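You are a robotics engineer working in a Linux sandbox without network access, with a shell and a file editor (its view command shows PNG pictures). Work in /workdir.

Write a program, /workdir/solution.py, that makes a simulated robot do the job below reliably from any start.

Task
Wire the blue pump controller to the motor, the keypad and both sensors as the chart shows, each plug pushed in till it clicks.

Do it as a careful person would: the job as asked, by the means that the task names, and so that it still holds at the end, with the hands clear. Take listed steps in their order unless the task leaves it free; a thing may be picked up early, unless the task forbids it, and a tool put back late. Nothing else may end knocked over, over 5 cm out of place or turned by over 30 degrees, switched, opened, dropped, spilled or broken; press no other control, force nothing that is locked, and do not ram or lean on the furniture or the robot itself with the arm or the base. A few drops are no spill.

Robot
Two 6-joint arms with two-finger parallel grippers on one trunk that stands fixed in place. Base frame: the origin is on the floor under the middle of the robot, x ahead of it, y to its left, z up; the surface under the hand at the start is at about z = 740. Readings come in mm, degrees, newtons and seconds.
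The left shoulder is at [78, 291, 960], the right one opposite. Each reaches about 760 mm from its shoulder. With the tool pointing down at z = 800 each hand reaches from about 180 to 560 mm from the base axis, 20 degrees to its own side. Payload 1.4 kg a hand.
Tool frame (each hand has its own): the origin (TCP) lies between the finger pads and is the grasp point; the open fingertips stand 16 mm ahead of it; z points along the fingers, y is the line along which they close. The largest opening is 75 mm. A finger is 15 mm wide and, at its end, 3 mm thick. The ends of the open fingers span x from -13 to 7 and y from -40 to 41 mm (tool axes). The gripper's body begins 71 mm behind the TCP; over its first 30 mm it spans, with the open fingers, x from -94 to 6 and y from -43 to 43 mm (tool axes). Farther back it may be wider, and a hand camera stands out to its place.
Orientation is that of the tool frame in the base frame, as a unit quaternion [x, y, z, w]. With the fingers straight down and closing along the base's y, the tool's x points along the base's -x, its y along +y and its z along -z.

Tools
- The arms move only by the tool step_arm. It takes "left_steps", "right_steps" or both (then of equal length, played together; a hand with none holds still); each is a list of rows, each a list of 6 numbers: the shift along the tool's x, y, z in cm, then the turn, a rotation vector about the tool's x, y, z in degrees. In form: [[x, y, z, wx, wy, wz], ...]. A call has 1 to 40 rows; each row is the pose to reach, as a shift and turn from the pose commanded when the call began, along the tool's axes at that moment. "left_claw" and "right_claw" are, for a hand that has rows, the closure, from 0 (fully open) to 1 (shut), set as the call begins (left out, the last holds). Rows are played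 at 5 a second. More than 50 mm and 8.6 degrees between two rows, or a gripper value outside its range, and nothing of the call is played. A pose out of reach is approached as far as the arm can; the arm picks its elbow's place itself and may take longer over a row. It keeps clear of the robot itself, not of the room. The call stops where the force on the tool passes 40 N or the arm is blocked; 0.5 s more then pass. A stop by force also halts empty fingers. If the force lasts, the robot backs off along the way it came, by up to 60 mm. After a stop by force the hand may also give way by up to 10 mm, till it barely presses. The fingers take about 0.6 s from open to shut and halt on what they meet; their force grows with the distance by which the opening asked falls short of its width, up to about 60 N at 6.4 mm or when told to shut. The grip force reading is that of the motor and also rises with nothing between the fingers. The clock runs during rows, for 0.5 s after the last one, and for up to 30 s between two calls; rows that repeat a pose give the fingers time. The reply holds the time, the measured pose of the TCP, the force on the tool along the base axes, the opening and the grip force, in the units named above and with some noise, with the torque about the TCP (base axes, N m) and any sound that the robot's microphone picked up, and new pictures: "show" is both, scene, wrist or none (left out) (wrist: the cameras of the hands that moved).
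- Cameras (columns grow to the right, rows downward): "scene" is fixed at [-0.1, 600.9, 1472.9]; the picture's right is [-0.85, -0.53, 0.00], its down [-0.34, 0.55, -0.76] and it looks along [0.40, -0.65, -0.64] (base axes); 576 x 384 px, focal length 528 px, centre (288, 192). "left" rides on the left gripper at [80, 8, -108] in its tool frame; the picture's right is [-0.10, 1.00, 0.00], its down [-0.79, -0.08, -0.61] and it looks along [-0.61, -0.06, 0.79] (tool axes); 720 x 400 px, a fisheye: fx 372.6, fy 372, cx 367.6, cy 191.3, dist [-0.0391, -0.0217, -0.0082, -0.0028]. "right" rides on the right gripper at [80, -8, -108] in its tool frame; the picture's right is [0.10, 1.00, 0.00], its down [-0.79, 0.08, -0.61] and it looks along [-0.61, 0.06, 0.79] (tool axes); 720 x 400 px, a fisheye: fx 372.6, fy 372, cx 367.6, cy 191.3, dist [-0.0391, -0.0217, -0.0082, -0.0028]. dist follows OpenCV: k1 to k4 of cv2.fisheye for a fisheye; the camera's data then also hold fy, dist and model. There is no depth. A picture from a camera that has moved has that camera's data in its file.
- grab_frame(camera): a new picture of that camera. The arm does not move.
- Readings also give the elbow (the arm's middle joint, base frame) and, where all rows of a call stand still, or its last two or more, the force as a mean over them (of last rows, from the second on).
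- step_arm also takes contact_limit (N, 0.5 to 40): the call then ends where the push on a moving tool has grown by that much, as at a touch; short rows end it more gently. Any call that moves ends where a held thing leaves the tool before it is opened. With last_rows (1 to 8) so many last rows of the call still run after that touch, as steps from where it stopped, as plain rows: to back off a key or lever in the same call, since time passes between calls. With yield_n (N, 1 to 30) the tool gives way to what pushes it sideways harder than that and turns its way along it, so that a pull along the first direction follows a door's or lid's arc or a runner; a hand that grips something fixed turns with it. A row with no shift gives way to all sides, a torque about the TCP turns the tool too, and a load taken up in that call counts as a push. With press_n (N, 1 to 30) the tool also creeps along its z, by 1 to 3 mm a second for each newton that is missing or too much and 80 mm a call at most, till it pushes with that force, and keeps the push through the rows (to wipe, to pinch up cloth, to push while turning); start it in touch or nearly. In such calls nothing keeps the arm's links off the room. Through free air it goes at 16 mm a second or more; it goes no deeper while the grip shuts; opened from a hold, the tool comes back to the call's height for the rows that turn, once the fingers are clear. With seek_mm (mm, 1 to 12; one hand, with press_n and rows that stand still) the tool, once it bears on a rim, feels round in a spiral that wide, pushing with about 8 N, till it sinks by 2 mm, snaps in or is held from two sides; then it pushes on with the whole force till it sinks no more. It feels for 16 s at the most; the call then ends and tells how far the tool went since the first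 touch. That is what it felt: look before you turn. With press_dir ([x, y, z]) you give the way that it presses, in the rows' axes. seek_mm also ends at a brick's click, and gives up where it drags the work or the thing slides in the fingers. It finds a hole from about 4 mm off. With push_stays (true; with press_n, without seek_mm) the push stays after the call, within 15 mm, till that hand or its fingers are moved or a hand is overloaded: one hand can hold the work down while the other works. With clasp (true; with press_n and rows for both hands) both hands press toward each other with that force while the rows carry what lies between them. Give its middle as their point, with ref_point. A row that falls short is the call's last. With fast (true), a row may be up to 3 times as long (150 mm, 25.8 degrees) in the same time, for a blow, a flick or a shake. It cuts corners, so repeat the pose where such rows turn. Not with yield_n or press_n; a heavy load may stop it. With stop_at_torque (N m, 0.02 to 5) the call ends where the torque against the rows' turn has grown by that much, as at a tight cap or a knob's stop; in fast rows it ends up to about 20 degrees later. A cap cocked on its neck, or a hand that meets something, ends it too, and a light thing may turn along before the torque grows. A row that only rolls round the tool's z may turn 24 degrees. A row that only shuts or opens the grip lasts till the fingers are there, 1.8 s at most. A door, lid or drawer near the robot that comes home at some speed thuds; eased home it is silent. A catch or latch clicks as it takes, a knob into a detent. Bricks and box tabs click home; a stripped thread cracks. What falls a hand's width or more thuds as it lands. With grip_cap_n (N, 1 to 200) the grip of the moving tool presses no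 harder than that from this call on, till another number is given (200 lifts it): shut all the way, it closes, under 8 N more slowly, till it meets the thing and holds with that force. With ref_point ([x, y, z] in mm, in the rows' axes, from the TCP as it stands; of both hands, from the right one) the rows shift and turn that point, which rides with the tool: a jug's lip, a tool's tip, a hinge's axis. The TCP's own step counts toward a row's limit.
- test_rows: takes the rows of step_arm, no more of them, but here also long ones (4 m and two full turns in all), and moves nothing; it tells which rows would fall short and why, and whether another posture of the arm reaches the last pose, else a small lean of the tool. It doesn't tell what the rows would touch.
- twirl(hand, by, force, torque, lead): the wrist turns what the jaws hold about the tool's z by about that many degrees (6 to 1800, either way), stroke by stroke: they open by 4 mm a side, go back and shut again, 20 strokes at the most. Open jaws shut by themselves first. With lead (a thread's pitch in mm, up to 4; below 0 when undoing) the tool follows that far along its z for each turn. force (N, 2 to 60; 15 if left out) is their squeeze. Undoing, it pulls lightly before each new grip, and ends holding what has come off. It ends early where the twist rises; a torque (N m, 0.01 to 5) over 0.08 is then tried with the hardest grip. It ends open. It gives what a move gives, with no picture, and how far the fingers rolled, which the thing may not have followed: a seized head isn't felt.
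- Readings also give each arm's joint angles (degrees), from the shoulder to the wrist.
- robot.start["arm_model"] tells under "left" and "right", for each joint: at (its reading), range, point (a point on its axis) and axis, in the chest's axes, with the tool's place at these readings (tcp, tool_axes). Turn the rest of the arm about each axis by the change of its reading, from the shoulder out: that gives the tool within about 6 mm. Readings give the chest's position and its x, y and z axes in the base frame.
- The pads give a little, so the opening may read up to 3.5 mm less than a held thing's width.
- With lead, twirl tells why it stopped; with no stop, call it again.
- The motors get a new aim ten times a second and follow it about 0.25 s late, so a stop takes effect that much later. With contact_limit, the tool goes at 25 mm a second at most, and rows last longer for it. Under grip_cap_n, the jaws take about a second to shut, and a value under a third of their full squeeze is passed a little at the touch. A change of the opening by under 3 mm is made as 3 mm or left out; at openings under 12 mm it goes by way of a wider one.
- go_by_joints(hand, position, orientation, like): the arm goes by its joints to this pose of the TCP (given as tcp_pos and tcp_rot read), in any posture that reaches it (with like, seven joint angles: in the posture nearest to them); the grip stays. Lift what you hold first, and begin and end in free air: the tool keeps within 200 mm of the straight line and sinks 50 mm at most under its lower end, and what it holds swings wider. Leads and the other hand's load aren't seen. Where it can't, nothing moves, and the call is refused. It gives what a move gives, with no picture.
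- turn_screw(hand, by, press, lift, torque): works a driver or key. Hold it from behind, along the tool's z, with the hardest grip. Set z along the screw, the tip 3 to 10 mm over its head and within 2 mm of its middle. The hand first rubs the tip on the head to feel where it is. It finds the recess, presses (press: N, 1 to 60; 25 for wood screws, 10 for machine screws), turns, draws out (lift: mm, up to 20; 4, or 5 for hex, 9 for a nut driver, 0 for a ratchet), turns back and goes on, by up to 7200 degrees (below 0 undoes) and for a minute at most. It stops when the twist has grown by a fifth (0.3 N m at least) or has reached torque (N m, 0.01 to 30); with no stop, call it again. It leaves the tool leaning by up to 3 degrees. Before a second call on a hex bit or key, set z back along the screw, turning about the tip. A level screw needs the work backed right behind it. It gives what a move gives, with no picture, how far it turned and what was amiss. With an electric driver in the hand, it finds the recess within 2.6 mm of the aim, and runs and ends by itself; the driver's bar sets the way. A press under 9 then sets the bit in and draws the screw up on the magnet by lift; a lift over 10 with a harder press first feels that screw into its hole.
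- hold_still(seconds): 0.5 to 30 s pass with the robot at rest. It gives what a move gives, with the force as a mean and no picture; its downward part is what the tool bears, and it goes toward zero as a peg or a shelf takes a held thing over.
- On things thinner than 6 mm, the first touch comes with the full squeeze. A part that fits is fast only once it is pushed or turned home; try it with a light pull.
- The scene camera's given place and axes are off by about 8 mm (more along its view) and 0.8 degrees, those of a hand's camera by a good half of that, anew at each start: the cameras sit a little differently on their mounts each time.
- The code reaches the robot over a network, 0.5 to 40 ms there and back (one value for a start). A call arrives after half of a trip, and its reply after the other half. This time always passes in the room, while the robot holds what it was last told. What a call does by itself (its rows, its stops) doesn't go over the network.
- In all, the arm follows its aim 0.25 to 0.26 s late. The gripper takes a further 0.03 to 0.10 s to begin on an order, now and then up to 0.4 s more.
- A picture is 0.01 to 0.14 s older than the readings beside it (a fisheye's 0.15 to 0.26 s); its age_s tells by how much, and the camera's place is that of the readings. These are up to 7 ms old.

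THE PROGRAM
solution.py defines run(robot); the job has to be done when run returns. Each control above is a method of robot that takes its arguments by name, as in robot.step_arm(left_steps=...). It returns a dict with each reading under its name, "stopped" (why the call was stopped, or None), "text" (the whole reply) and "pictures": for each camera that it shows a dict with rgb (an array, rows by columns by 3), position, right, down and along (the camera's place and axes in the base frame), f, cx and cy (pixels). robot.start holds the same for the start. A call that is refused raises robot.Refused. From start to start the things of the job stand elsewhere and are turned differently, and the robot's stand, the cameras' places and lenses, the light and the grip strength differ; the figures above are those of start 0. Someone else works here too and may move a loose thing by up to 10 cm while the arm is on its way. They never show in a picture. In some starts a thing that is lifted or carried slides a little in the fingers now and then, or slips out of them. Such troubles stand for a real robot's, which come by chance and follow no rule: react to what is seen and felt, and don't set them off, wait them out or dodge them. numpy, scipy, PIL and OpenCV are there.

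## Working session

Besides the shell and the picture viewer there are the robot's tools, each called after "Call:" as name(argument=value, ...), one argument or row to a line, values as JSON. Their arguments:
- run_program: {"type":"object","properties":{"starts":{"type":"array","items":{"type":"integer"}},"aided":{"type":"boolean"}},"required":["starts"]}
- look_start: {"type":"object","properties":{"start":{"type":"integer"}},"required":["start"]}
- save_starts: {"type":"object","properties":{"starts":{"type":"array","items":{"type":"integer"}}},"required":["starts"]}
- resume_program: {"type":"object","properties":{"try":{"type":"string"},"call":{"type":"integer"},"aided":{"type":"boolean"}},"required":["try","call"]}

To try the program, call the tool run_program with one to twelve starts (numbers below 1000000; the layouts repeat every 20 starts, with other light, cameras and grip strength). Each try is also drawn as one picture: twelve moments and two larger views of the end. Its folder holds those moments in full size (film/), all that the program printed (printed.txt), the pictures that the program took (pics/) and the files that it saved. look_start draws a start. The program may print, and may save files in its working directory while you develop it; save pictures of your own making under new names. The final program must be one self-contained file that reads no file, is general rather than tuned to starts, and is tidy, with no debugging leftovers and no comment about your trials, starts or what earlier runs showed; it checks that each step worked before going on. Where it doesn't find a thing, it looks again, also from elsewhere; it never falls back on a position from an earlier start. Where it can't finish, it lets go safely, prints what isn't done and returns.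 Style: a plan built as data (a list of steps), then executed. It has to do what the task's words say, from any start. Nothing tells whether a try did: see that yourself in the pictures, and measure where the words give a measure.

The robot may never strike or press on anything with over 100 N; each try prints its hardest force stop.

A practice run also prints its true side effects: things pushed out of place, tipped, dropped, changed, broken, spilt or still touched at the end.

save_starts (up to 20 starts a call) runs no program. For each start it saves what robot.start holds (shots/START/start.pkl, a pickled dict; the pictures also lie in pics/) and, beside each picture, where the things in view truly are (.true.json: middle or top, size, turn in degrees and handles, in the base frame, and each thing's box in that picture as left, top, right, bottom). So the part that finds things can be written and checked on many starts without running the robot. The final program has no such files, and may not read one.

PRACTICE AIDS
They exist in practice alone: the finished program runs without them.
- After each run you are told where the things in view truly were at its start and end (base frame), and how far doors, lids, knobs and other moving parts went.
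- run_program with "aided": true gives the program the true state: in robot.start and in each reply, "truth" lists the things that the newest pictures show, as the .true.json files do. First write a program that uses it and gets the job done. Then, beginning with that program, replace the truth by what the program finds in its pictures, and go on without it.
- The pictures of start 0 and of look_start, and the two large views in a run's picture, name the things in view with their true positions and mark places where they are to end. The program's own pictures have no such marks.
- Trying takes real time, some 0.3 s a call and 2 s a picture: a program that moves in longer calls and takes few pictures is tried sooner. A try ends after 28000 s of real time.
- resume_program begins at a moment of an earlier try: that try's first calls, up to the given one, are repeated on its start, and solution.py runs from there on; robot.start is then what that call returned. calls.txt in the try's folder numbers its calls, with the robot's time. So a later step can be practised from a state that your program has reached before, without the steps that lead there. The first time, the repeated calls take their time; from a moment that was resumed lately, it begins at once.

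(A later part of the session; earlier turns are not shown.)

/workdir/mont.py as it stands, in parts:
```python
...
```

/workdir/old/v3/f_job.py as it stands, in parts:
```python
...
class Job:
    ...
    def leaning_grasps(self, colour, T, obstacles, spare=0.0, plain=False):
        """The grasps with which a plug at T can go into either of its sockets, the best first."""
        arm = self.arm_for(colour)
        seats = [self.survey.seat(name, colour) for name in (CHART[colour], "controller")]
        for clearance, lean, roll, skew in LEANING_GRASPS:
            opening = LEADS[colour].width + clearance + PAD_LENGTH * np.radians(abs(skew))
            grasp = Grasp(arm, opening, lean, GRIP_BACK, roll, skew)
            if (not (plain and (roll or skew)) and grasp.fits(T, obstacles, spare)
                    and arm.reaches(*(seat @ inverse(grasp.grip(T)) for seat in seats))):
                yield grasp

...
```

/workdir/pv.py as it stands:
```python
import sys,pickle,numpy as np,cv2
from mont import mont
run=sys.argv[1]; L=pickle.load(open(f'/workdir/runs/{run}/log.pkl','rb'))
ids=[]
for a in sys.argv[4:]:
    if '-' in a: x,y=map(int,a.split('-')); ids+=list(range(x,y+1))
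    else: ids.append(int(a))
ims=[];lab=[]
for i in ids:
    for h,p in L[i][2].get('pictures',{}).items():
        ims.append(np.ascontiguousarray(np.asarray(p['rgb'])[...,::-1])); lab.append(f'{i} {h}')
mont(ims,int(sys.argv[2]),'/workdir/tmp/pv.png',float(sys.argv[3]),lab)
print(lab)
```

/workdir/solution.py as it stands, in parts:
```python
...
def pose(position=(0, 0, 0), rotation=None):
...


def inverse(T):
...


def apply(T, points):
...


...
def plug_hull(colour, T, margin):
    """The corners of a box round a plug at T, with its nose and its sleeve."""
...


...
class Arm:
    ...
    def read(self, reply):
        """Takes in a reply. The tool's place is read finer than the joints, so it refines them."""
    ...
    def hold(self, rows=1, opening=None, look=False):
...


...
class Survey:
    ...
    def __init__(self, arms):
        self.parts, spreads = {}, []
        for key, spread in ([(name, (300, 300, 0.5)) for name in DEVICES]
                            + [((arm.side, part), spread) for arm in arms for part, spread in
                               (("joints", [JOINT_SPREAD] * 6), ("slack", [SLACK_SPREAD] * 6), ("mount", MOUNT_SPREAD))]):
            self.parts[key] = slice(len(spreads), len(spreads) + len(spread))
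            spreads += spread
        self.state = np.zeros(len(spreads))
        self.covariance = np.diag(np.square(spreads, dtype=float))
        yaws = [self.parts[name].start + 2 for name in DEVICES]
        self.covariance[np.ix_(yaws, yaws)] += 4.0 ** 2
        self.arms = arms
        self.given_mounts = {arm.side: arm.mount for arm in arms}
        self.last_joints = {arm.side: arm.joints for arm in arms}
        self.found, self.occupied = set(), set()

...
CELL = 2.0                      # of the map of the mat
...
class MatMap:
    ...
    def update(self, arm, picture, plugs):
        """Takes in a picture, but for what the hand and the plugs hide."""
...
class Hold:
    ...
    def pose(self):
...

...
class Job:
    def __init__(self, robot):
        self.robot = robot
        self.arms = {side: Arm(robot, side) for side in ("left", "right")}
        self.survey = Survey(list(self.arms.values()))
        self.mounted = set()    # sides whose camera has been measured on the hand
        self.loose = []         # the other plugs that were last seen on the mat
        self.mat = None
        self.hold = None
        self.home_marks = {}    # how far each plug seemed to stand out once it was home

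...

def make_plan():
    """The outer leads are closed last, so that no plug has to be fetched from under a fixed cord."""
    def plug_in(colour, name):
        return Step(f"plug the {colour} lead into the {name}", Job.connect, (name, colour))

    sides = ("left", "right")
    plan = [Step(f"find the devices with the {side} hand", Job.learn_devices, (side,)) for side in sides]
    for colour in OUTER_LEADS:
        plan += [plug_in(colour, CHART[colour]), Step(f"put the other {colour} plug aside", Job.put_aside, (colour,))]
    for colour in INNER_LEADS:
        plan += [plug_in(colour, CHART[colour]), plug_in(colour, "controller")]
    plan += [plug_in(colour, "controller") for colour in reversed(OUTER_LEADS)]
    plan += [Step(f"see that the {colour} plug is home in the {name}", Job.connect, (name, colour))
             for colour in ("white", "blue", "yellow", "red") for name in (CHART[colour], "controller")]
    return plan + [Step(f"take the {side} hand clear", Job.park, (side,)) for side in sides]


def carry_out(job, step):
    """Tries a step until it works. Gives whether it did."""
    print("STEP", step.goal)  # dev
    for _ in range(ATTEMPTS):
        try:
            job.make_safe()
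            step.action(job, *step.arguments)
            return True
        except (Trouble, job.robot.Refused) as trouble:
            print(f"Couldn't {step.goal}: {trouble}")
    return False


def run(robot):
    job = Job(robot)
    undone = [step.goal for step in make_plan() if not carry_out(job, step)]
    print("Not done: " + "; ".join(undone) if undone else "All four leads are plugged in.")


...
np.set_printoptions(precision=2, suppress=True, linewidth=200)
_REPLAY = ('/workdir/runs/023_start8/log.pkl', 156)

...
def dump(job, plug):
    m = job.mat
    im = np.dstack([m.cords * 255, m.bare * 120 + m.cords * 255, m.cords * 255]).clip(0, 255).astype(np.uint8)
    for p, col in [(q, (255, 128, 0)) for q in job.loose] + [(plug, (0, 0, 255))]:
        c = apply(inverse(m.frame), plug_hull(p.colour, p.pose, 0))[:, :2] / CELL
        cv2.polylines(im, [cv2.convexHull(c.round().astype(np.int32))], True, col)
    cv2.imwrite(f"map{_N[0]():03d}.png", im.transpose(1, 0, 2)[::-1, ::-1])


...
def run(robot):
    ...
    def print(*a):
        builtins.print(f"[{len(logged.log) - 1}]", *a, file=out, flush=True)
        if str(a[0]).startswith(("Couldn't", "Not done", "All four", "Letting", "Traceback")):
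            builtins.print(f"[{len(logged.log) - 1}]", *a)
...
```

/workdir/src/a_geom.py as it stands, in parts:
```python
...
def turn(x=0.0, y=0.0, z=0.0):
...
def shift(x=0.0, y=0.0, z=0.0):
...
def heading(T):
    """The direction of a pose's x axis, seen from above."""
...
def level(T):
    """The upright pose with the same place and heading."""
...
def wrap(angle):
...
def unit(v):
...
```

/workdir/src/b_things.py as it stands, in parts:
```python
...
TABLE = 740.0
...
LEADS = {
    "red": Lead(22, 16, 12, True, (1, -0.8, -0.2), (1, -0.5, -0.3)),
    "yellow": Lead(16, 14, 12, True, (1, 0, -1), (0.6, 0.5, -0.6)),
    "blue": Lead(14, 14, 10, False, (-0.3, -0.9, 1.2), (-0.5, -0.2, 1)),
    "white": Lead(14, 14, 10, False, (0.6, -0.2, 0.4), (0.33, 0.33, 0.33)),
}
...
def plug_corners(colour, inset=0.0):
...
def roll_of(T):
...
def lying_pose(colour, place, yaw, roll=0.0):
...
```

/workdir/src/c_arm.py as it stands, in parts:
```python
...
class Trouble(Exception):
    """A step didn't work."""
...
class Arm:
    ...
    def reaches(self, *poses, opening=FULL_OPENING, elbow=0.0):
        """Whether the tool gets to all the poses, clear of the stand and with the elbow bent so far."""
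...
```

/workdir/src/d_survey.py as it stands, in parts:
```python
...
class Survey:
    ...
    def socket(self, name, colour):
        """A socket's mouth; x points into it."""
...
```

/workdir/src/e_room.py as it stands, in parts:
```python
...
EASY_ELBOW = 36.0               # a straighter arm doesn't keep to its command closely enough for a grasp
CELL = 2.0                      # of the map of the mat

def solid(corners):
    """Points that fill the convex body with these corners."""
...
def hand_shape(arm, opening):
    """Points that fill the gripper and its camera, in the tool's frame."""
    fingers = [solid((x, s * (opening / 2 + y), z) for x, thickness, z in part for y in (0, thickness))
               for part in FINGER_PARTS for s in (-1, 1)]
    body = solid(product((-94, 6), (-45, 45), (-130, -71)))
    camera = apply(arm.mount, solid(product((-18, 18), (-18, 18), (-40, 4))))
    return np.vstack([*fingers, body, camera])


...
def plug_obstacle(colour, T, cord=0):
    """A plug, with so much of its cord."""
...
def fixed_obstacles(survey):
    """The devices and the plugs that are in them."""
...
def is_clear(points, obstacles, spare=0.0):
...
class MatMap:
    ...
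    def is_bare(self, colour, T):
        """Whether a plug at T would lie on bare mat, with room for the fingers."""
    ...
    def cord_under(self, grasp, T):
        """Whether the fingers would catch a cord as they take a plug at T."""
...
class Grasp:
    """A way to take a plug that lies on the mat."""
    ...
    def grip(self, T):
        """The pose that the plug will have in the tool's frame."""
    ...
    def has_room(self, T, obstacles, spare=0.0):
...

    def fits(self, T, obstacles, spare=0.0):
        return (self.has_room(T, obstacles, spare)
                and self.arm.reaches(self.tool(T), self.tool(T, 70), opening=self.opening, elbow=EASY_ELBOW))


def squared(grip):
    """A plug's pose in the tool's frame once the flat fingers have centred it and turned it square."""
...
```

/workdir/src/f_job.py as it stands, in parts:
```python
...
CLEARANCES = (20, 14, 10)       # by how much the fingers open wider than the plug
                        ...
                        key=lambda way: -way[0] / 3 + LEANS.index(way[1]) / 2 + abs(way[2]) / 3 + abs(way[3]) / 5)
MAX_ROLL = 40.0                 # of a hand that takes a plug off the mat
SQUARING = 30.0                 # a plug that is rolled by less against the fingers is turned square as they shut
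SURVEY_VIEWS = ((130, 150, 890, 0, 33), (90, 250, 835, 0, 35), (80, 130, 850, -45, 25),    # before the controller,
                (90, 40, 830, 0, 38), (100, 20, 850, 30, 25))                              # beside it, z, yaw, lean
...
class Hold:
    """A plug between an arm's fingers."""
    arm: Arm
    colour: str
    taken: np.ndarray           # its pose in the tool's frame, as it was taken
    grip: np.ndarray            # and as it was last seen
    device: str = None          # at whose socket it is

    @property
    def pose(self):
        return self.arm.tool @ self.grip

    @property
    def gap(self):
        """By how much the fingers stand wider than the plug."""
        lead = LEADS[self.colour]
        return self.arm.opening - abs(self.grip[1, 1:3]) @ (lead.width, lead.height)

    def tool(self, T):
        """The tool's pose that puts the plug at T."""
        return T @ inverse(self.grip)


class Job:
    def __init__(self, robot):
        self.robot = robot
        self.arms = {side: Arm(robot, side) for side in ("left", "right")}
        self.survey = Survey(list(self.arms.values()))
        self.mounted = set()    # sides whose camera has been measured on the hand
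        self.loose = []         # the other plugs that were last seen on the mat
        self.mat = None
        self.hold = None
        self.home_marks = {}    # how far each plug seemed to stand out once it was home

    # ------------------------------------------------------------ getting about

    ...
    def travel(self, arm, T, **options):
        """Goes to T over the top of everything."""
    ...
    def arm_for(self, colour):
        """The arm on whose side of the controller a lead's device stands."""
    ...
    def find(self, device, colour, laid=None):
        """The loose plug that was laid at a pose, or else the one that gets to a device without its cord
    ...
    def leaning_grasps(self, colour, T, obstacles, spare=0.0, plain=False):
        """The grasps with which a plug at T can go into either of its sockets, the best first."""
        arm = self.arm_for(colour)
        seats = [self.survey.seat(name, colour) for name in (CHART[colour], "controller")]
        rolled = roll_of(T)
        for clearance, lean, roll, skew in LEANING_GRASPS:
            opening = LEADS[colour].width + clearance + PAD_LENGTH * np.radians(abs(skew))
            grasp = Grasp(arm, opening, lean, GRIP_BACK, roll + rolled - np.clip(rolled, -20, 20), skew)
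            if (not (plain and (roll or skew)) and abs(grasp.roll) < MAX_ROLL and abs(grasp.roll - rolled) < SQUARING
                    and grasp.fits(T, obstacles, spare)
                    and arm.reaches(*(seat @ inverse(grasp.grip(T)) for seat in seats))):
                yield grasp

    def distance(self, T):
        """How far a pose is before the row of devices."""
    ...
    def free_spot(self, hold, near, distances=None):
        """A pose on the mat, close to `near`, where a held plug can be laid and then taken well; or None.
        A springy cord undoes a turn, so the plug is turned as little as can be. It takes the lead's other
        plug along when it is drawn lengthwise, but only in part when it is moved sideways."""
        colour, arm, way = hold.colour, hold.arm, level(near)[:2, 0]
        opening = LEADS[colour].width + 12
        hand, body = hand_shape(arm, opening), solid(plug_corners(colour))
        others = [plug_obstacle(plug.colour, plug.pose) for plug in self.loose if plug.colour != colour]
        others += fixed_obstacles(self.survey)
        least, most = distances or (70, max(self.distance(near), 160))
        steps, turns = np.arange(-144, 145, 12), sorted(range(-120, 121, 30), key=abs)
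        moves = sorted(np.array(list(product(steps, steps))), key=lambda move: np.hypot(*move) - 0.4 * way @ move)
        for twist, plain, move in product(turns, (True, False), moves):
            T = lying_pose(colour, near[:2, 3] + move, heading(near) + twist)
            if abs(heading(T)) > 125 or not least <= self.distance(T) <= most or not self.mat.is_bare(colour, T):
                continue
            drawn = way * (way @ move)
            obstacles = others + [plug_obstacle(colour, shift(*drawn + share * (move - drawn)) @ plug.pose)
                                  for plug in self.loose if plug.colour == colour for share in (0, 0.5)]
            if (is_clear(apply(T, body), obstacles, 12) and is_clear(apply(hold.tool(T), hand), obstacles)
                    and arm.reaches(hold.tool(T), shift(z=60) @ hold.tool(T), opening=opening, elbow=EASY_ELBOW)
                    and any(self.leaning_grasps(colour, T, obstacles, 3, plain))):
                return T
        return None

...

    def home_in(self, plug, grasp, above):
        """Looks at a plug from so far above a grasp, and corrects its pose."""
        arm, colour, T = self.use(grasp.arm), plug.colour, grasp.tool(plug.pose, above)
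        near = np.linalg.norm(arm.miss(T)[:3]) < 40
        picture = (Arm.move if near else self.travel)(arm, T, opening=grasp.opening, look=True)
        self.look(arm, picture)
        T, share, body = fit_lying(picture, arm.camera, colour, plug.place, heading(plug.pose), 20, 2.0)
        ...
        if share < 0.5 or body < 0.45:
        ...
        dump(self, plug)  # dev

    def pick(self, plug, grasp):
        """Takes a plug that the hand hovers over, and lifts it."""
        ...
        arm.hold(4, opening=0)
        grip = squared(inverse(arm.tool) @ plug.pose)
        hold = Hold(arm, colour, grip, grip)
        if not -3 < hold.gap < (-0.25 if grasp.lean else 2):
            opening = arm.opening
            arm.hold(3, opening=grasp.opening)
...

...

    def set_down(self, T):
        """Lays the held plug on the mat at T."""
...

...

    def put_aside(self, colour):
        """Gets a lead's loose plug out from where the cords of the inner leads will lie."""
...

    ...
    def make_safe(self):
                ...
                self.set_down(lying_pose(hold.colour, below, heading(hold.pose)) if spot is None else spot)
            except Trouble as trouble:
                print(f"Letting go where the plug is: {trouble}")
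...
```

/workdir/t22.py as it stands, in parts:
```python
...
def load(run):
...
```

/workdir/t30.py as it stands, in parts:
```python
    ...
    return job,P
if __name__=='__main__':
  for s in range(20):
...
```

```bash
cd /workdir; cat > src/z_dev.py <<'E'


# ---- development only
import pickle as _pickle, os as _os, traceback as _tb, builtins as _bi
np.set_printoptions(precision=2, suppress=True, linewidth=200)
_REPLAY = None


class _Logged:
    def __init__(self, robot, log):
        self._robot, self.Refused, self.log, self.start = robot, robot.Refused, log, log[0][2]

    def __getattr__(self, name):
        def call(**k):
            reply = getattr(self._robot, name)(**k)
            self.log.append((name, k, reply))
            _snap(len(self.log) - 1)
            return reply
        return call


_JOB, _STATES, _STEP = [None], {}, [0]


def _snap(n):
    pass


def _state(job):
    s = job.survey
    return _pickle.loads(_pickle.dumps(dict(
        survey={k: getattr(s, k) for k in ("state", "covariance", "found", "occupied", "last_joints")},
        arms={h: {k: getattr(a, k) for k in ("command", "joints", "play", "error", "mount", "adrift", "opening")} for h, a in job.arms.items()},
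        job={k: getattr(job, k) for k in ("mounted", "home_marks")})))


def _old_state(folder, log):
    class Stop(BaseException):
        pass
    class R:
        Refused = KeyError
        start, n = log[0][2], 0
        def __getattr__(self, name):
            def call(**k):
                if R.n + 1 >= len(log):
                    raise Stop
                R.n += 1
                return log[R.n][2]
            return call
    src = open(folder + "/solution.py").read()
    g = {"__name__": "__main__"}
    exec(src, g)
    g["print"] = lambda *a: None
    g["dump"] = lambda *a: None
    job = g["Job"](R())
    keep = [None]
    send = g["Arm"].send
    def watched(self, *a, **k):
        keep[0] = _state(job)
        return send(self, *a, **k)
    g["Arm"].send = watched
    try:
        for i, step in enumerate(g["make_plan"]()):
            g["carry_out"](job, step)
    except Stop:
        return keep[0], step.goal


def truth(arm, hold):
    c = [t for t in arm.reply.get("truth", []) if t["name"] == hold.colour + " plug"]
    if not c:
        return ""
    t = min(c, key=lambda t: np.linalg.norm(np.array(t["centre"]) - hold.pose[:3, 3]))
    return t["centre"], t["yaw"], t["tilt"]


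_N = [0]


def dump(job, plug):
    m = job.mat
    im = np.dstack([m.cords * 255, m.bare * 120 + m.cords * 255, m.cords * 255]).clip(0, 255).astype(np.uint8)
    for p, col in [(q, (255, 128, 0)) for q in job.loose] + [(plug, (0, 0, 255))]:
        c = apply(inverse(m.frame), plug_hull(p.colour, p.pose, 0))[:, :2] / CELL
        cv2.polylines(im, [cv2.convexHull(c.round().astype(np.int32))], True, col)
    cv2.imwrite(f"map{_N[0]():03d}.png", im.transpose(1, 0, 2)[::-1, ::-1])


_run = run


def run(robot):
    global print
    log = _pickle.load(open(_REPLAY[0] + "/log.pkl", "rb"))[:_REPLAY[1] + 1] if _REPLAY else [("start", {}, robot.start)]
    logged = _Logged(robot, log)
    _N[0] = lambda: len(log) - 1
    out = open("out.txt", "w")
    def print(*a):
        _bi.print(f"[{len(log) - 1}]", *a, file=out, flush=True)
        if str(a[0]).startswith(("Couldn't", "Not done", "All four", "Letting", "Traceback")):
            _bi.print(f"[{len(log) - 1}]", *a)
    try:
        if _REPLAY:
            state, goal = _old_state(_REPLAY[0], log)
            job = Job(logged)
            vars(job.survey).update(state["survey"])
            vars(job).update(state["job"])
            for h, a in job.arms.items():
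                vars(a).update(state["arms"][h])
            plan = make_plan()
            plan = plan[[s.goal for s in plan].index(goal):][:_REPLAY[2]]
            for step in plan:
                carry_out(job, step)
        else:
            _run(logged)
    except Exception:
        print(_tb.format_exc())
    _pickle.dump(log, open("log.pkl", "wb"))
E
cat > build.sh <<'E'
#!/bin/bash
# build.sh [final | run ncalls [nsteps]]
cd /workdir
if [ "$1" = final ]; then cat src/[a-y]_*.py | grep -v '  # dev$' > solution.py
else cat src/[a-z]_*.py > solution.py
 if [ -n "$1" ]; then sed -i "s|^_REPLAY = None|_REPLAY = ('/workdir/runs/$1', $2, ${3:-99})|" solution.py; fi
fi
python3 -c "import ast;ast.parse(open('solution.py').read())"
E
./build.sh 023_start8 156 1; cd tmp; python3 - <<'E'
exec(open('/workdir/solution.py').read())
log=_pickle.load(open(_REPLAY[0]+'/log.pkl','rb'))[:157]
s,g=_old_state(_REPLAY[0],log); print(g,s['survey']['occupied'],s['arms']['left'])
E
```

```text
plug the yellow lead into the controller {('flow sensor', 'white'), ('motor', 'red'), ('controller', 'blue'), ('pressure sensor', 'blue'), ('keypad', 'yellow')} {'command': array([ 45.87,  44.68,  81.26,  38.33, 103.51,  46.5 ]), 'joints': array([ 45.92,  45.46,  81.89,  37.91, 103.5 ,  46.5 ]), 'play': 0.08834537000421705, 'error': array([-1.33,  0.25,  0.09,  1.87, -0.38, -2.49]), 'mount': array([[  -0.1 ,   -0.78,   -0.62,   85.29],
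       [   0.99,   -0.08,   -0.06,    8.32],
       [   0.  ,   -0.62,    0.78, -115.06],
       [   0.  ,    0.  ,    0.  ,    1.  ]]), 'adrift': False, 'opening': 28.1}
```

Call:
resume_program(
  try="023_start8",
  call=156,
  aided=true,
)

```text
start 8: the program ran to its end; ended at 534 s after 24 calls; force stops 0; side effects: none; picture: runs/025_start8/film.png
truly, at the start (base frame, mm): red lead middle [372.0, 92.0, 743.0]; red plug middle [298.0, -18.0, 748.0], turned 154.0 degrees; red plug middle [335.0, -34.0, 748.0], turned 159.0 degrees; yellow lead middle [396.0, 57.0, 745.0]; yellow plug middle [412.0, -51.0, 747.0], turned -159.0 degrees; yellow plug middle [454.0, -34.0, 747.0], turned -161.0 degrees; blue lead middle [338.0, -252.0, 744.0]; blue plug middle [376.0, -152.0, 747.0], turned -34.0 degrees; blue plug middle [413.0, -175.0, 747.0], turned -31.0 degrees; white lead middle [326.0, -266.0, 744.0]; white plug middle [260.0, -152.0, 747.0], turned 20.0 degrees; white plug middle [293.0, -138.0, 747.0], turned 23.0 degrees
truly, at the end (base frame, mm): red lead middle [383.0, 125.0, 751.0]; red plug middle [251.0, 23.0, 748.0], turned 137.0 degrees; red plug middle [475.0, 210.0, 785.0], turned -90.0 degrees; yellow lead middle [413.0, 79.0, 772.0]; yellow plug middle [475.0, -28.0, 785.0], turned 90.0 degrees; yellow plug middle [475.0, 90.0, 785.0], turned -90.0 degrees; blue lead middle [392.0, -270.0, 765.0]; blue plug middle [474.0, -172.0, 785.0], turned -90.0 degrees; blue plug middle [474.0, -290.0, 785.0], turned -90.0 degrees; white lead middle [343.0, -357.0, 754.0]; white plug middle [287.0, -207.0, 747.0], turned -1.0 degrees; white plug middle [474.0, -410.0, 785.0], turned -90.0 degrees; wiring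 chart middle [803.0, -172.0, 873.0], turned -85.0 degrees
```

```bash
cd /workdir; cut -c1-200 runs/025_start8/out.txt | grep -v '\] look'; python3 pv.py 025_start8 3 0.8 157-180
```

```text
[156] STEP plug the yellow lead into the controller
[158] seen [('red', array([249.,  30.]), -131, 2, 2.48), ('white', array([ 288., -203.]), 91, -2, 2.19), ('yellow', array([396., -43.]), -47, 43, 2.15)]
[159] hover 0.92 0.84 [  0.47   0.58   0.38 -82.99   0.33   0.92] [396.82 -43.54 751.17] -46 -40
[159] pick yellow [396.82 -43.54 750.5 ] -46 left 36.0 35 8.0 -19.926321522108537 0
[160] hover 0.91 0.85 [ 1.28 -0.1  -0.49  1.45 -0.42 -0.41] [397.42 -44.73 750.19] -46 -38
[164] miss [ 1.86  0.06  1.86  0.14  0.11 -0.04] [-0.2 -0.1  0. ]
[166] grip 0.79 [-0.21 -0.06  0.57  0.08 -0.75 -0.19] 0.79 [-0.55 -0.05  0.7   0.08 -0.99 -0.21] 15.0 [-8.    0.05 10.81]
[167] lined [-0.08 -0.51  0.26  0.18  0.41  0.14] [-0.88  0.69 -0.04]
[167] grip 0.73 [-0.08  0.09  0.3   0.04 -0.92 -0.1 ] 0.73 [ 0.32  0.02  0.06  0.06 -1.83 -0.15] 15.2 [-8.09 -0.1  11.11]
[168] lined [-0.16  1.15  0.23 -0.51  0.03  0.33] [-0.71  1.79 -0.12]
[168] grip 0.77 [-0.03  0.08  0.41  0.02 -0.62 -0.06] 0.79 [ 0.7  -0.03  0.1   0.06 -1.24 -0.16] 15.0 [-8.21 -0.08 10.96]
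[169] lined [-0.59  0.25  0.05 -0.46  0.12  0.13] [-0.99  0.91  0.05]
[169] grip 0.76 [ 0.03  0.03  0.5   0.05 -0.64 -0.12] 0.74 [-0.27  0.05  0.48  0.05 -1.5  -0.1 ] 15.0 [-8.26 -0.04 10.87]
[170] feed 6 [-3.14 -2.48  1.13] [-0.56 -0.32 -0.35] ([459.0, -30.0, 786.0], 89.0, 91)
[171] feed 3 [-2.59  0.42  0.02] [-0.07  0.03  0.1 ] ([459.0, -28.0, 785.0], 89.0, 91)
[172] feed 0 [-1.11  1.5  -0.42] [ 0.36  0.35 -0.05] ([461.0, -27.0, 785.0], 89.0, 91)
[173] feed -3 [ 2.18  0.14 -0.63] [ 0.08  0.27 -0.01] ([464.0, -28.0, 785.0], 89.0, 91)
[174] stroke 14 (0, 0, 0, 0) [ 6.51 -1.49 -0.22] [-0.26 -0.67  0.06] None 15.0 ([470.0, -28.0, 784.0], 90.0, 92)
[175] stroke 18 (0, 0, 0, 0) [ 7.64 -1.33 -0.02] [-0.24 -0.66 -0.02] None 15.0 ([471.0, -28.0, 784.0], 90.0, 91)
[176] stroke 22 (0, 0, 0, 0) [ 9.9  -0.76 -0.13] [-0.09 -0.51  0.01] None 15.0 ([473.0, -28.0, 784.0], 90.0, 91)
[177] stroke 28 (0, 0, 0, 0) [11.54 -1.91 -0.35] [ 0.03 -0.36  0.04] snap 15.0 ([475.0, -28.0, 785.0], 90.0, 91)
[180] check controller yellow 0.89 0.86 [-0.65  0.4   0.28  0.37 -0.53 -0.24]
['157 left', '158 left', '159 left', '160 left', '166 left', '167 left', '168 left', '169 left', '180 left']
```

View /workdir/tmp/pv.png

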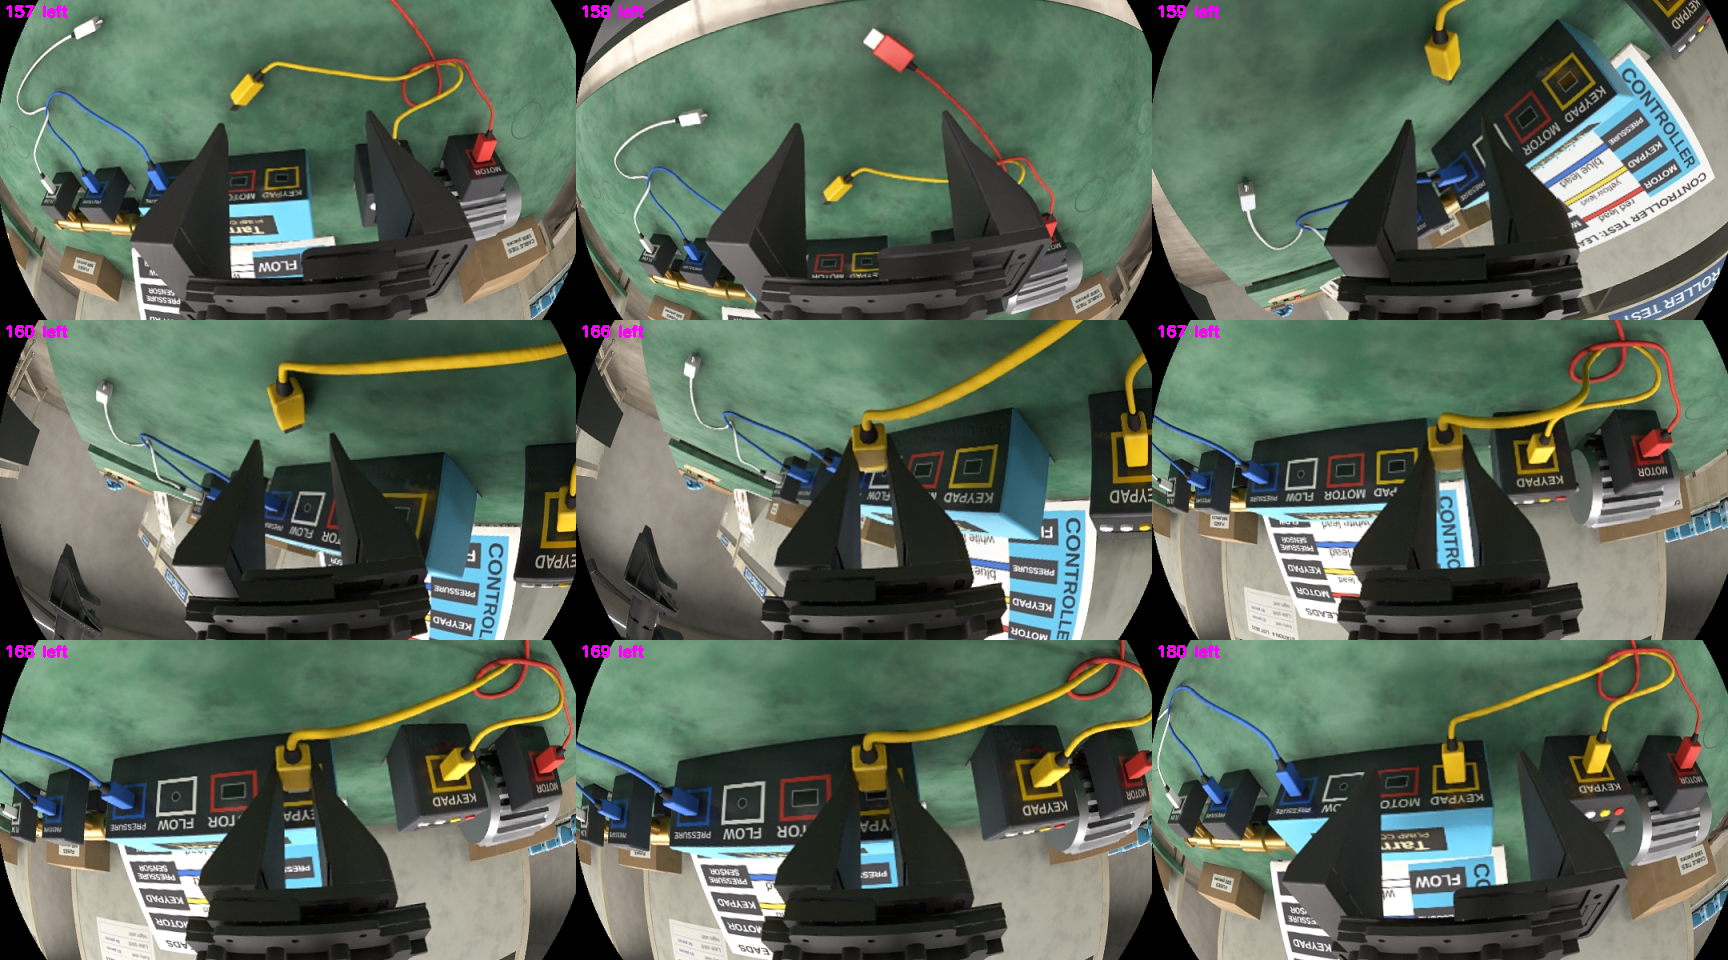

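```bash
cd /workdir; grep -h "\] grip" runs/02[0-4]*/out.txt | sed 's/.*\] \([0-9.]*\) \[[^[]*$/\1/' | sort -n | uniq -c; python3 - <<'E'
p='src/f_job.py'; s=open(p).read()
def rep(a,b,n=1):
    global s
    assert s.count(a)==n,(a,s.count(a)); s=s.replace(a,b)
rep('''    def tool(self, T):
        """The tool's pose that puts the plug at T."""
''','''    @property
    def on_edge(self):
        """Whether the fingers hold the plug by its top and bottom, so that it can't be plugged in."""
        return abs(self.grip[1, 2]) > 0.7

    def tool(self, T):
        """The tool's pose that puts the plug at T."""
''')
rep('''            if (is_clear(apply(T, body), obstacles, 12) and is_clear(apply(hold.tool(T), hand), obstacles)
                    and arm.reaches(hold.tool(T), shift(z=60) @ hold.tool(T), opening=opening, elbow=EASY_ELBOW)
                    and any(self.leaning_grasps(colour, T, obstacles, 3, plain))):
                return T
''','''            for laid in (T @ turn(x=roll) for roll in rolls):
                tool = hold.tool(laid)
                if (is_clear(apply(T, body), obstacles, 12) and is_clear(apply(tool, hand), obstacles)
                        and arm.reaches(tool, shift(z=60) @ tool, opening=opening, elbow=EASY_ELBOW)
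                        and any(self.leaning_grasps(colour, T, obstacles, 3, plain))):
                    return laid
''')
rep('''        least, most = distances or''','''        rolls = np.multiply(TOPPLING_ROLLS, np.sign(roll_of(near))) if hold.on_edge else [0]
        least, most = distances or''')
open(p,'w').write(s)
E
grep -n "free_spot\|lay_out" src/*.py
```

```text
      4 12.8
     80 12.9
    128 13.0
    108 13.1
     67 13.2
     17 13.3
     21 14.8
     24 14.9
     48 15.0
     71 15.1
     23 15.2
     11 20.9
     25 21.0
    121 21.1
     21 21.2
     17 21.3
      2 21.4
src/f_job.py:205:    def free_spot(self, hold, near, distances=None):
src/f_job.py:243:                spot = self.free_spot(Hold(arm, colour, grasp.grip(T), grasp.grip(T)), near, distances)
src/f_job.py:317:    def lay_out(self, plug, near, distances=None):
src/f_job.py:337:                laid = self.lay_out(plug, plug.pose)
src/f_job.py:349:                self.lay_out(plug, near, (ASIDE + 5, ASIDE + 40))
src/f_job.py:502:                spot = self.free_spot(hold, hold.pose)
```

```bash
cd /workdir; python3 - <<'E'
p='src/f_job.py'; s=open(p).read()
def rep(a,b,n=1):
    global s
    assert s.count(a)==n,(a,s.count(a)); s=s.replace(a,b)
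def between(a,b,new):
    global s
    i=s.index(a); j=s.index(b,i); s=s[:i]+new+s[j:]
between('''    @property
    def on_edge(self):''','''    def tool(self, T):''','''    @property
    def wide(self):
        """The opening that frees the plug."""
        return LEADS[self.colour].width + 12

''')
rep('''        return T @ inverse(self.grip)

''','''        return T @ inverse(self.grip)

    def lowered(self, tool):
        """A pose of the tool, brought down till the plug or the hand is just over the mat."""
        points = np.vstack([hand_shape(self.arm, self.wide), apply(self.grip, plug_corners(self.colour))])
        return shift(z=TABLE + 1.3 - apply(tool, points)[:, 2].min()) @ tool

    def releases(self, T):
        """The tool's poses from which the plug comes to lie flat at T.
        One that is held by its top and bottom is let go tilted, so that it topples."""
        rolls = (35, -35, 145, -145) if abs(self.grip[1, 2]) > 0.7 else (0,)
        tools = [self.tool(T @ turn(x=roll)) for roll in rolls]
        return [self.lowered(tool) for tool in tools if tool[2, 2] < 0]

''')
rep('''MAX_ROLL = 40.0                 # of a hand that takes a plug off the mat
SQUARING = 30.0                 # a plug that is rolled by less against the fingers is turned square as they shut
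''','')
rep('''            if (not (plain and (roll or skew)) and abs(grasp.roll) < MAX_ROLL and abs(grasp.roll - rolled) < SQUARING
                    and grasp.fits(T, obstacles, spare)
''','''            if (not (plain and (roll or skew)) and grasp.fits(T, obstacles, spare)
''')
between('    def free_spot(','    def home_in(','''    def free_spot(self, hold, near, distances=None):
        """The tool's pose that lays a held plug close to `near`, where it can be taken well; or None.
        A springy cord undoes a turn, so the plug is turned as little as can be. It takes the lead's other
        plug along when it is drawn lengthwise, but only in part when it is moved sideways."""
        colour, arm, way = hold.colour, hold.arm, level(near)[:2, 0]
        hand, body = hand_shape(arm, hold.wide), solid(plug_corners(colour))
        others = [plug_obstacle(plug.colour, plug.pose) for plug in self.loose if plug.colour != colour]
        others += fixed_obstacles(self.survey)
        least, most = distances or (70, max(self.distance(near), 160))
        steps, turns = np.arange(-144, 145, 12), sorted(range(-120, 121, 30), key=abs)
        moves = sorted(np.array(list(product(steps, steps))), key=lambda move: np.hypot(*move) - 0.4 * way @ move)
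        for twist, plain, move in product(turns, (True, False), moves):
            T = lying_pose(colour, near[:2, 3] + move, heading(near) + twist)
            if abs(heading(T)) > 125 or not least <= self.distance(T) <= most or not self.mat.is_bare(colour, T):
                continue
            drawn = way * (way @ move)
            obstacles = others + [plug_obstacle(colour, shift(*drawn + share * (move - drawn)) @ plug.pose)
                                  for plug in self.loose if plug.colour == colour for share in (0, 0.5)]
            for tool in hold.releases(T) if is_clear(apply(T, body), obstacles, 12) else ():
                if (is_clear(apply(tool, hand), obstacles)
                        and arm.reaches(tool, shift(z=60) @ tool, opening=hold.wide, elbow=EASY_ELBOW)
                        and any(self.leaning_grasps(colour, T, obstacles, 3, plain))):
                    return tool
        return None

    def upright_grasp(self, plug, near, distances):
        """A grasp from above with which a plug can be laid out close to `near`."""
        colour, T, obstacles = plug.colour, plug.pose, self.obstacles()
        arms = sorted(self.arms.values(), key=lambda arm: arm is not self.arm_for(colour))
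        for roll, arm, skew in product((0, 12, -12, 22, -22), arms, (0, 180)):
            grasps = [Grasp(arm, LEADS[colour].width + clearance, 0, back, roll, skew)
                      for clearance, back in product(CLEARANCES, (0, 8, -8))]
            grasps.sort(key=lambda grasp: self.mat.cord_under(grasp, T))
            grasp = next((grasp for grasp in grasps if grasp.fits(T, obstacles)), None)
            if grasp and self.free_spot(Hold(arm, colour, grasp.grip(T), grasp.grip(T)), near, distances) is not None:
                return grasp
        raise Trouble(f"no hand has room at the {colour} plug")

''')
rep("if not -3 < hold.gap < (-0.25 if grasp.lean else 2):","if not (-2.3 < hold.gap < -0.25 if grasp.lean else -3.5 < hold.gap < 2):")
between('    def set_down(','    def put_aside(','''    def set_down(self, near, distances=None):
        """Lays the held plug on a free spot close to `near`, or else below the hand. Gives its pose."""
        hold, arm = self.hold, self.hold.arm
        tool = self.free_spot(hold, near, distances)
        if tool is None:
            tool = hold.lowered(shift(x=min(self.distance(hold.pose) - 110, 0)) @ arm.tool)
        print("set down", (tool @ hold.grip)[:3, 3], round(heading(tool @ hold.grip)), round(roll_of(tool @ hold.grip)))  # dev
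        self.travel(arm, shift(z=10) @ tool, step=20)
        arm.move(tool, step=6)
        self.let_go()
        return tool @ hold.grip

    def let_go(self):
        """Opens the fingers and draws them up, along their faces."""
        hold, arm, self.hold = self.hold, self.hold.arm, None
        if hold.device:
            self.survey.occupied.add((hold.device, hold.colour))
        arm.send([arm.joints] * 4, opening=hold.wide)
        arm.move(arm.tool @ shift(*35 * unit(arm.tool[2, :3] * (1, 0, 1))), step=12)

    def lay_out(self, plug, near, distances=None):
        """Moves a plug to a free spot close to `near`, and gives its pose there."""
        grasp = self.upright_grasp(plug, near, distances)
        self.home_in(plug, grasp, 45)
        self.pick(plug, grasp if grasp.fits(plug.pose, self.obstacles(), -2) else self.upright_grasp(plug, near, distances))
        return self.set_down(near, distances)

    def fetch(self, device, colour):
        """Takes the plug for a socket with the leaning hand. Where that can't be done, it lays the plug out
        first; one that its cord twists over again is laid before the socket, where the cord lies otherwise."""
        laid, before_socket = None, self.survey.socket(device, colour) @ shift(x=-130)
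        for last in (False, False, True):
            plug = self.find(device, colour, laid)
            grasp = next(self.leaning_grasps(colour, plug.pose, self.obstacles()), None)
            if grasp:
                self.home_in(plug, grasp, 45)
                for grasp in self.leaning_grasps(colour, plug.pose, self.obstacles()):
                    if last or not self.mat.cord_under(grasp, plug.pose):
                        return self.pick(plug, grasp)
            if not last:
                twisted = laid is not None and abs(roll_of(plug.pose)) > 45
                laid = self.lay_out(plug, before_socket if twisted else plug.pose)
        raise Trouble(f"the {colour} plug couldn't be laid out")

''')
between('''                spot = self.free_spot(hold, hold.pose)''','''            except Trouble as trouble:''','''                self.set_down(hold.pose)
''')
open(p,'w').write(s)

p='src/e_room.py'; s=open(p).read()
rep('''CELL = 2.0 ''','''MAX_ROLL = 40.0                 # of a hand that takes a plug off the mat
SQUARING = 30.0                 # a plug that is rolled by less against the fingers is turned square as they shut
CELL = 2.0 ''')
rep('(-130, -71)','(-230, -71)')
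rep('''    def fits(self, T, obstacles, spare=0.0):
        return (self.has_room(T, obstacles, spare)
''','''    def squares(self, T):
        """Whether the fingers meet two faces of a plug at T: its sides, if it is to be plugged in."""
        twist = roll_of(T) - self.roll
        return abs(self.roll) < MAX_ROLL and abs(twist if self.lean else wrap(4 * twist) / 4) < SQUARING

    def fits(self, T, obstacles, spare=0.0):
        return (self.squares(T) and self.has_room(T, obstacles, spare)
''')
open(p,'w').write(s)
E
./build.sh 023_start8 139 3
```

```text
(no output)
```

```bash
cd /workdir; python3 - <<'E'
p='src/f_job.py'; s=open(p).read()
def rep(a,b,n=1):
    global s
    assert s.count(a)==n,(a,s.count(a)); s=s.replace(a,b)
rep('''        grip = squared(inverse(arm.tool) @ plug.pose)
        hold = Hold(arm, colour, grip, grip)
        if not (-2.3 < hold.gap < -0.25 if grasp.lean else -3.5 < hold.gap < 2):
''','''        rolls = (0,) if grasp.lean else (0, np.copysign(90, roll_of(plug.pose)))
        grips = [squared(inverse(arm.tool) @ level(plug.pose) @ turn(x=grasp.roll + roll)) for roll in rolls]
        hold = min((Hold(arm, colour, grip, grip) for grip in grips), key=lambda hold: abs(hold.gap + 1))
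        if not -2.3 < hold.gap < (-0.25 if grasp.lean else 2):
''')
open(p,'w').write(s)
E
./build.sh 023_start8 139 3
```

```text
(no output)
```

Call:
resume_program(
  try="023_start8",
  call=139,
  aided=true,
)

```text
start 8: the program ran to its end; ended at 640 s after 83 calls; force stops 0; side effects: none; picture: runs/026_start8/film.png
truly, at the start (base frame, mm): red lead middle [372.0, 92.0, 743.0]; red plug middle [298.0, -18.0, 748.0], turned 154.0 degrees; red plug middle [335.0, -34.0, 748.0], turned 159.0 degrees; yellow lead middle [396.0, 57.0, 745.0]; yellow plug middle [412.0, -51.0, 747.0], turned -159.0 degrees; yellow plug middle [454.0, -34.0, 747.0], turned -161.0 degrees; blue lead middle [338.0, -252.0, 744.0]; blue plug middle [376.0, -152.0, 747.0], turned -34.0 degrees; blue plug middle [413.0, -175.0, 747.0], turned -31.0 degrees; white lead middle [326.0, -266.0, 744.0]; white plug middle [260.0, -152.0, 747.0], turned 20.0 degrees; white plug middle [293.0, -138.0, 747.0], turned 23.0 degrees
truly, at the end (base frame, mm): red lead middle [397.0, 77.0, 769.0]; red plug middle [475.0, -76.0, 785.0], turned -90.0 degrees; red plug middle [475.0, 210.0, 785.0], turned -89.0 degrees; yellow lead middle [407.0, 80.0, 766.0]; yellow plug middle [475.0, -28.0, 785.0], turned -90.0 degrees; yellow plug middle [475.0, 90.0, 785.0], turned -90.0 degrees; blue lead middle [381.0, -254.0, 762.0]; blue plug middle [474.0, -172.0, 785.0], turned -90.0 degrees; blue plug middle [474.0, -290.0, 785.0], turned -90.0 degrees; white lead middle [378.0, -266.0, 767.0]; white plug middle [474.0, -124.0, 785.0], turned -90.0 degrees; white plug middle [474.0, -410.0, 785.0], turned -91.0 degrees; wiring chart middle [803.0, -172.0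, 873.0], turned -85.0 degrees
[149] Couldn't plug the yellow lead into the controller: the left arm stopped short: out of reach
[150] Letting go where the plug is: the left arm stopped short: out of reach
```

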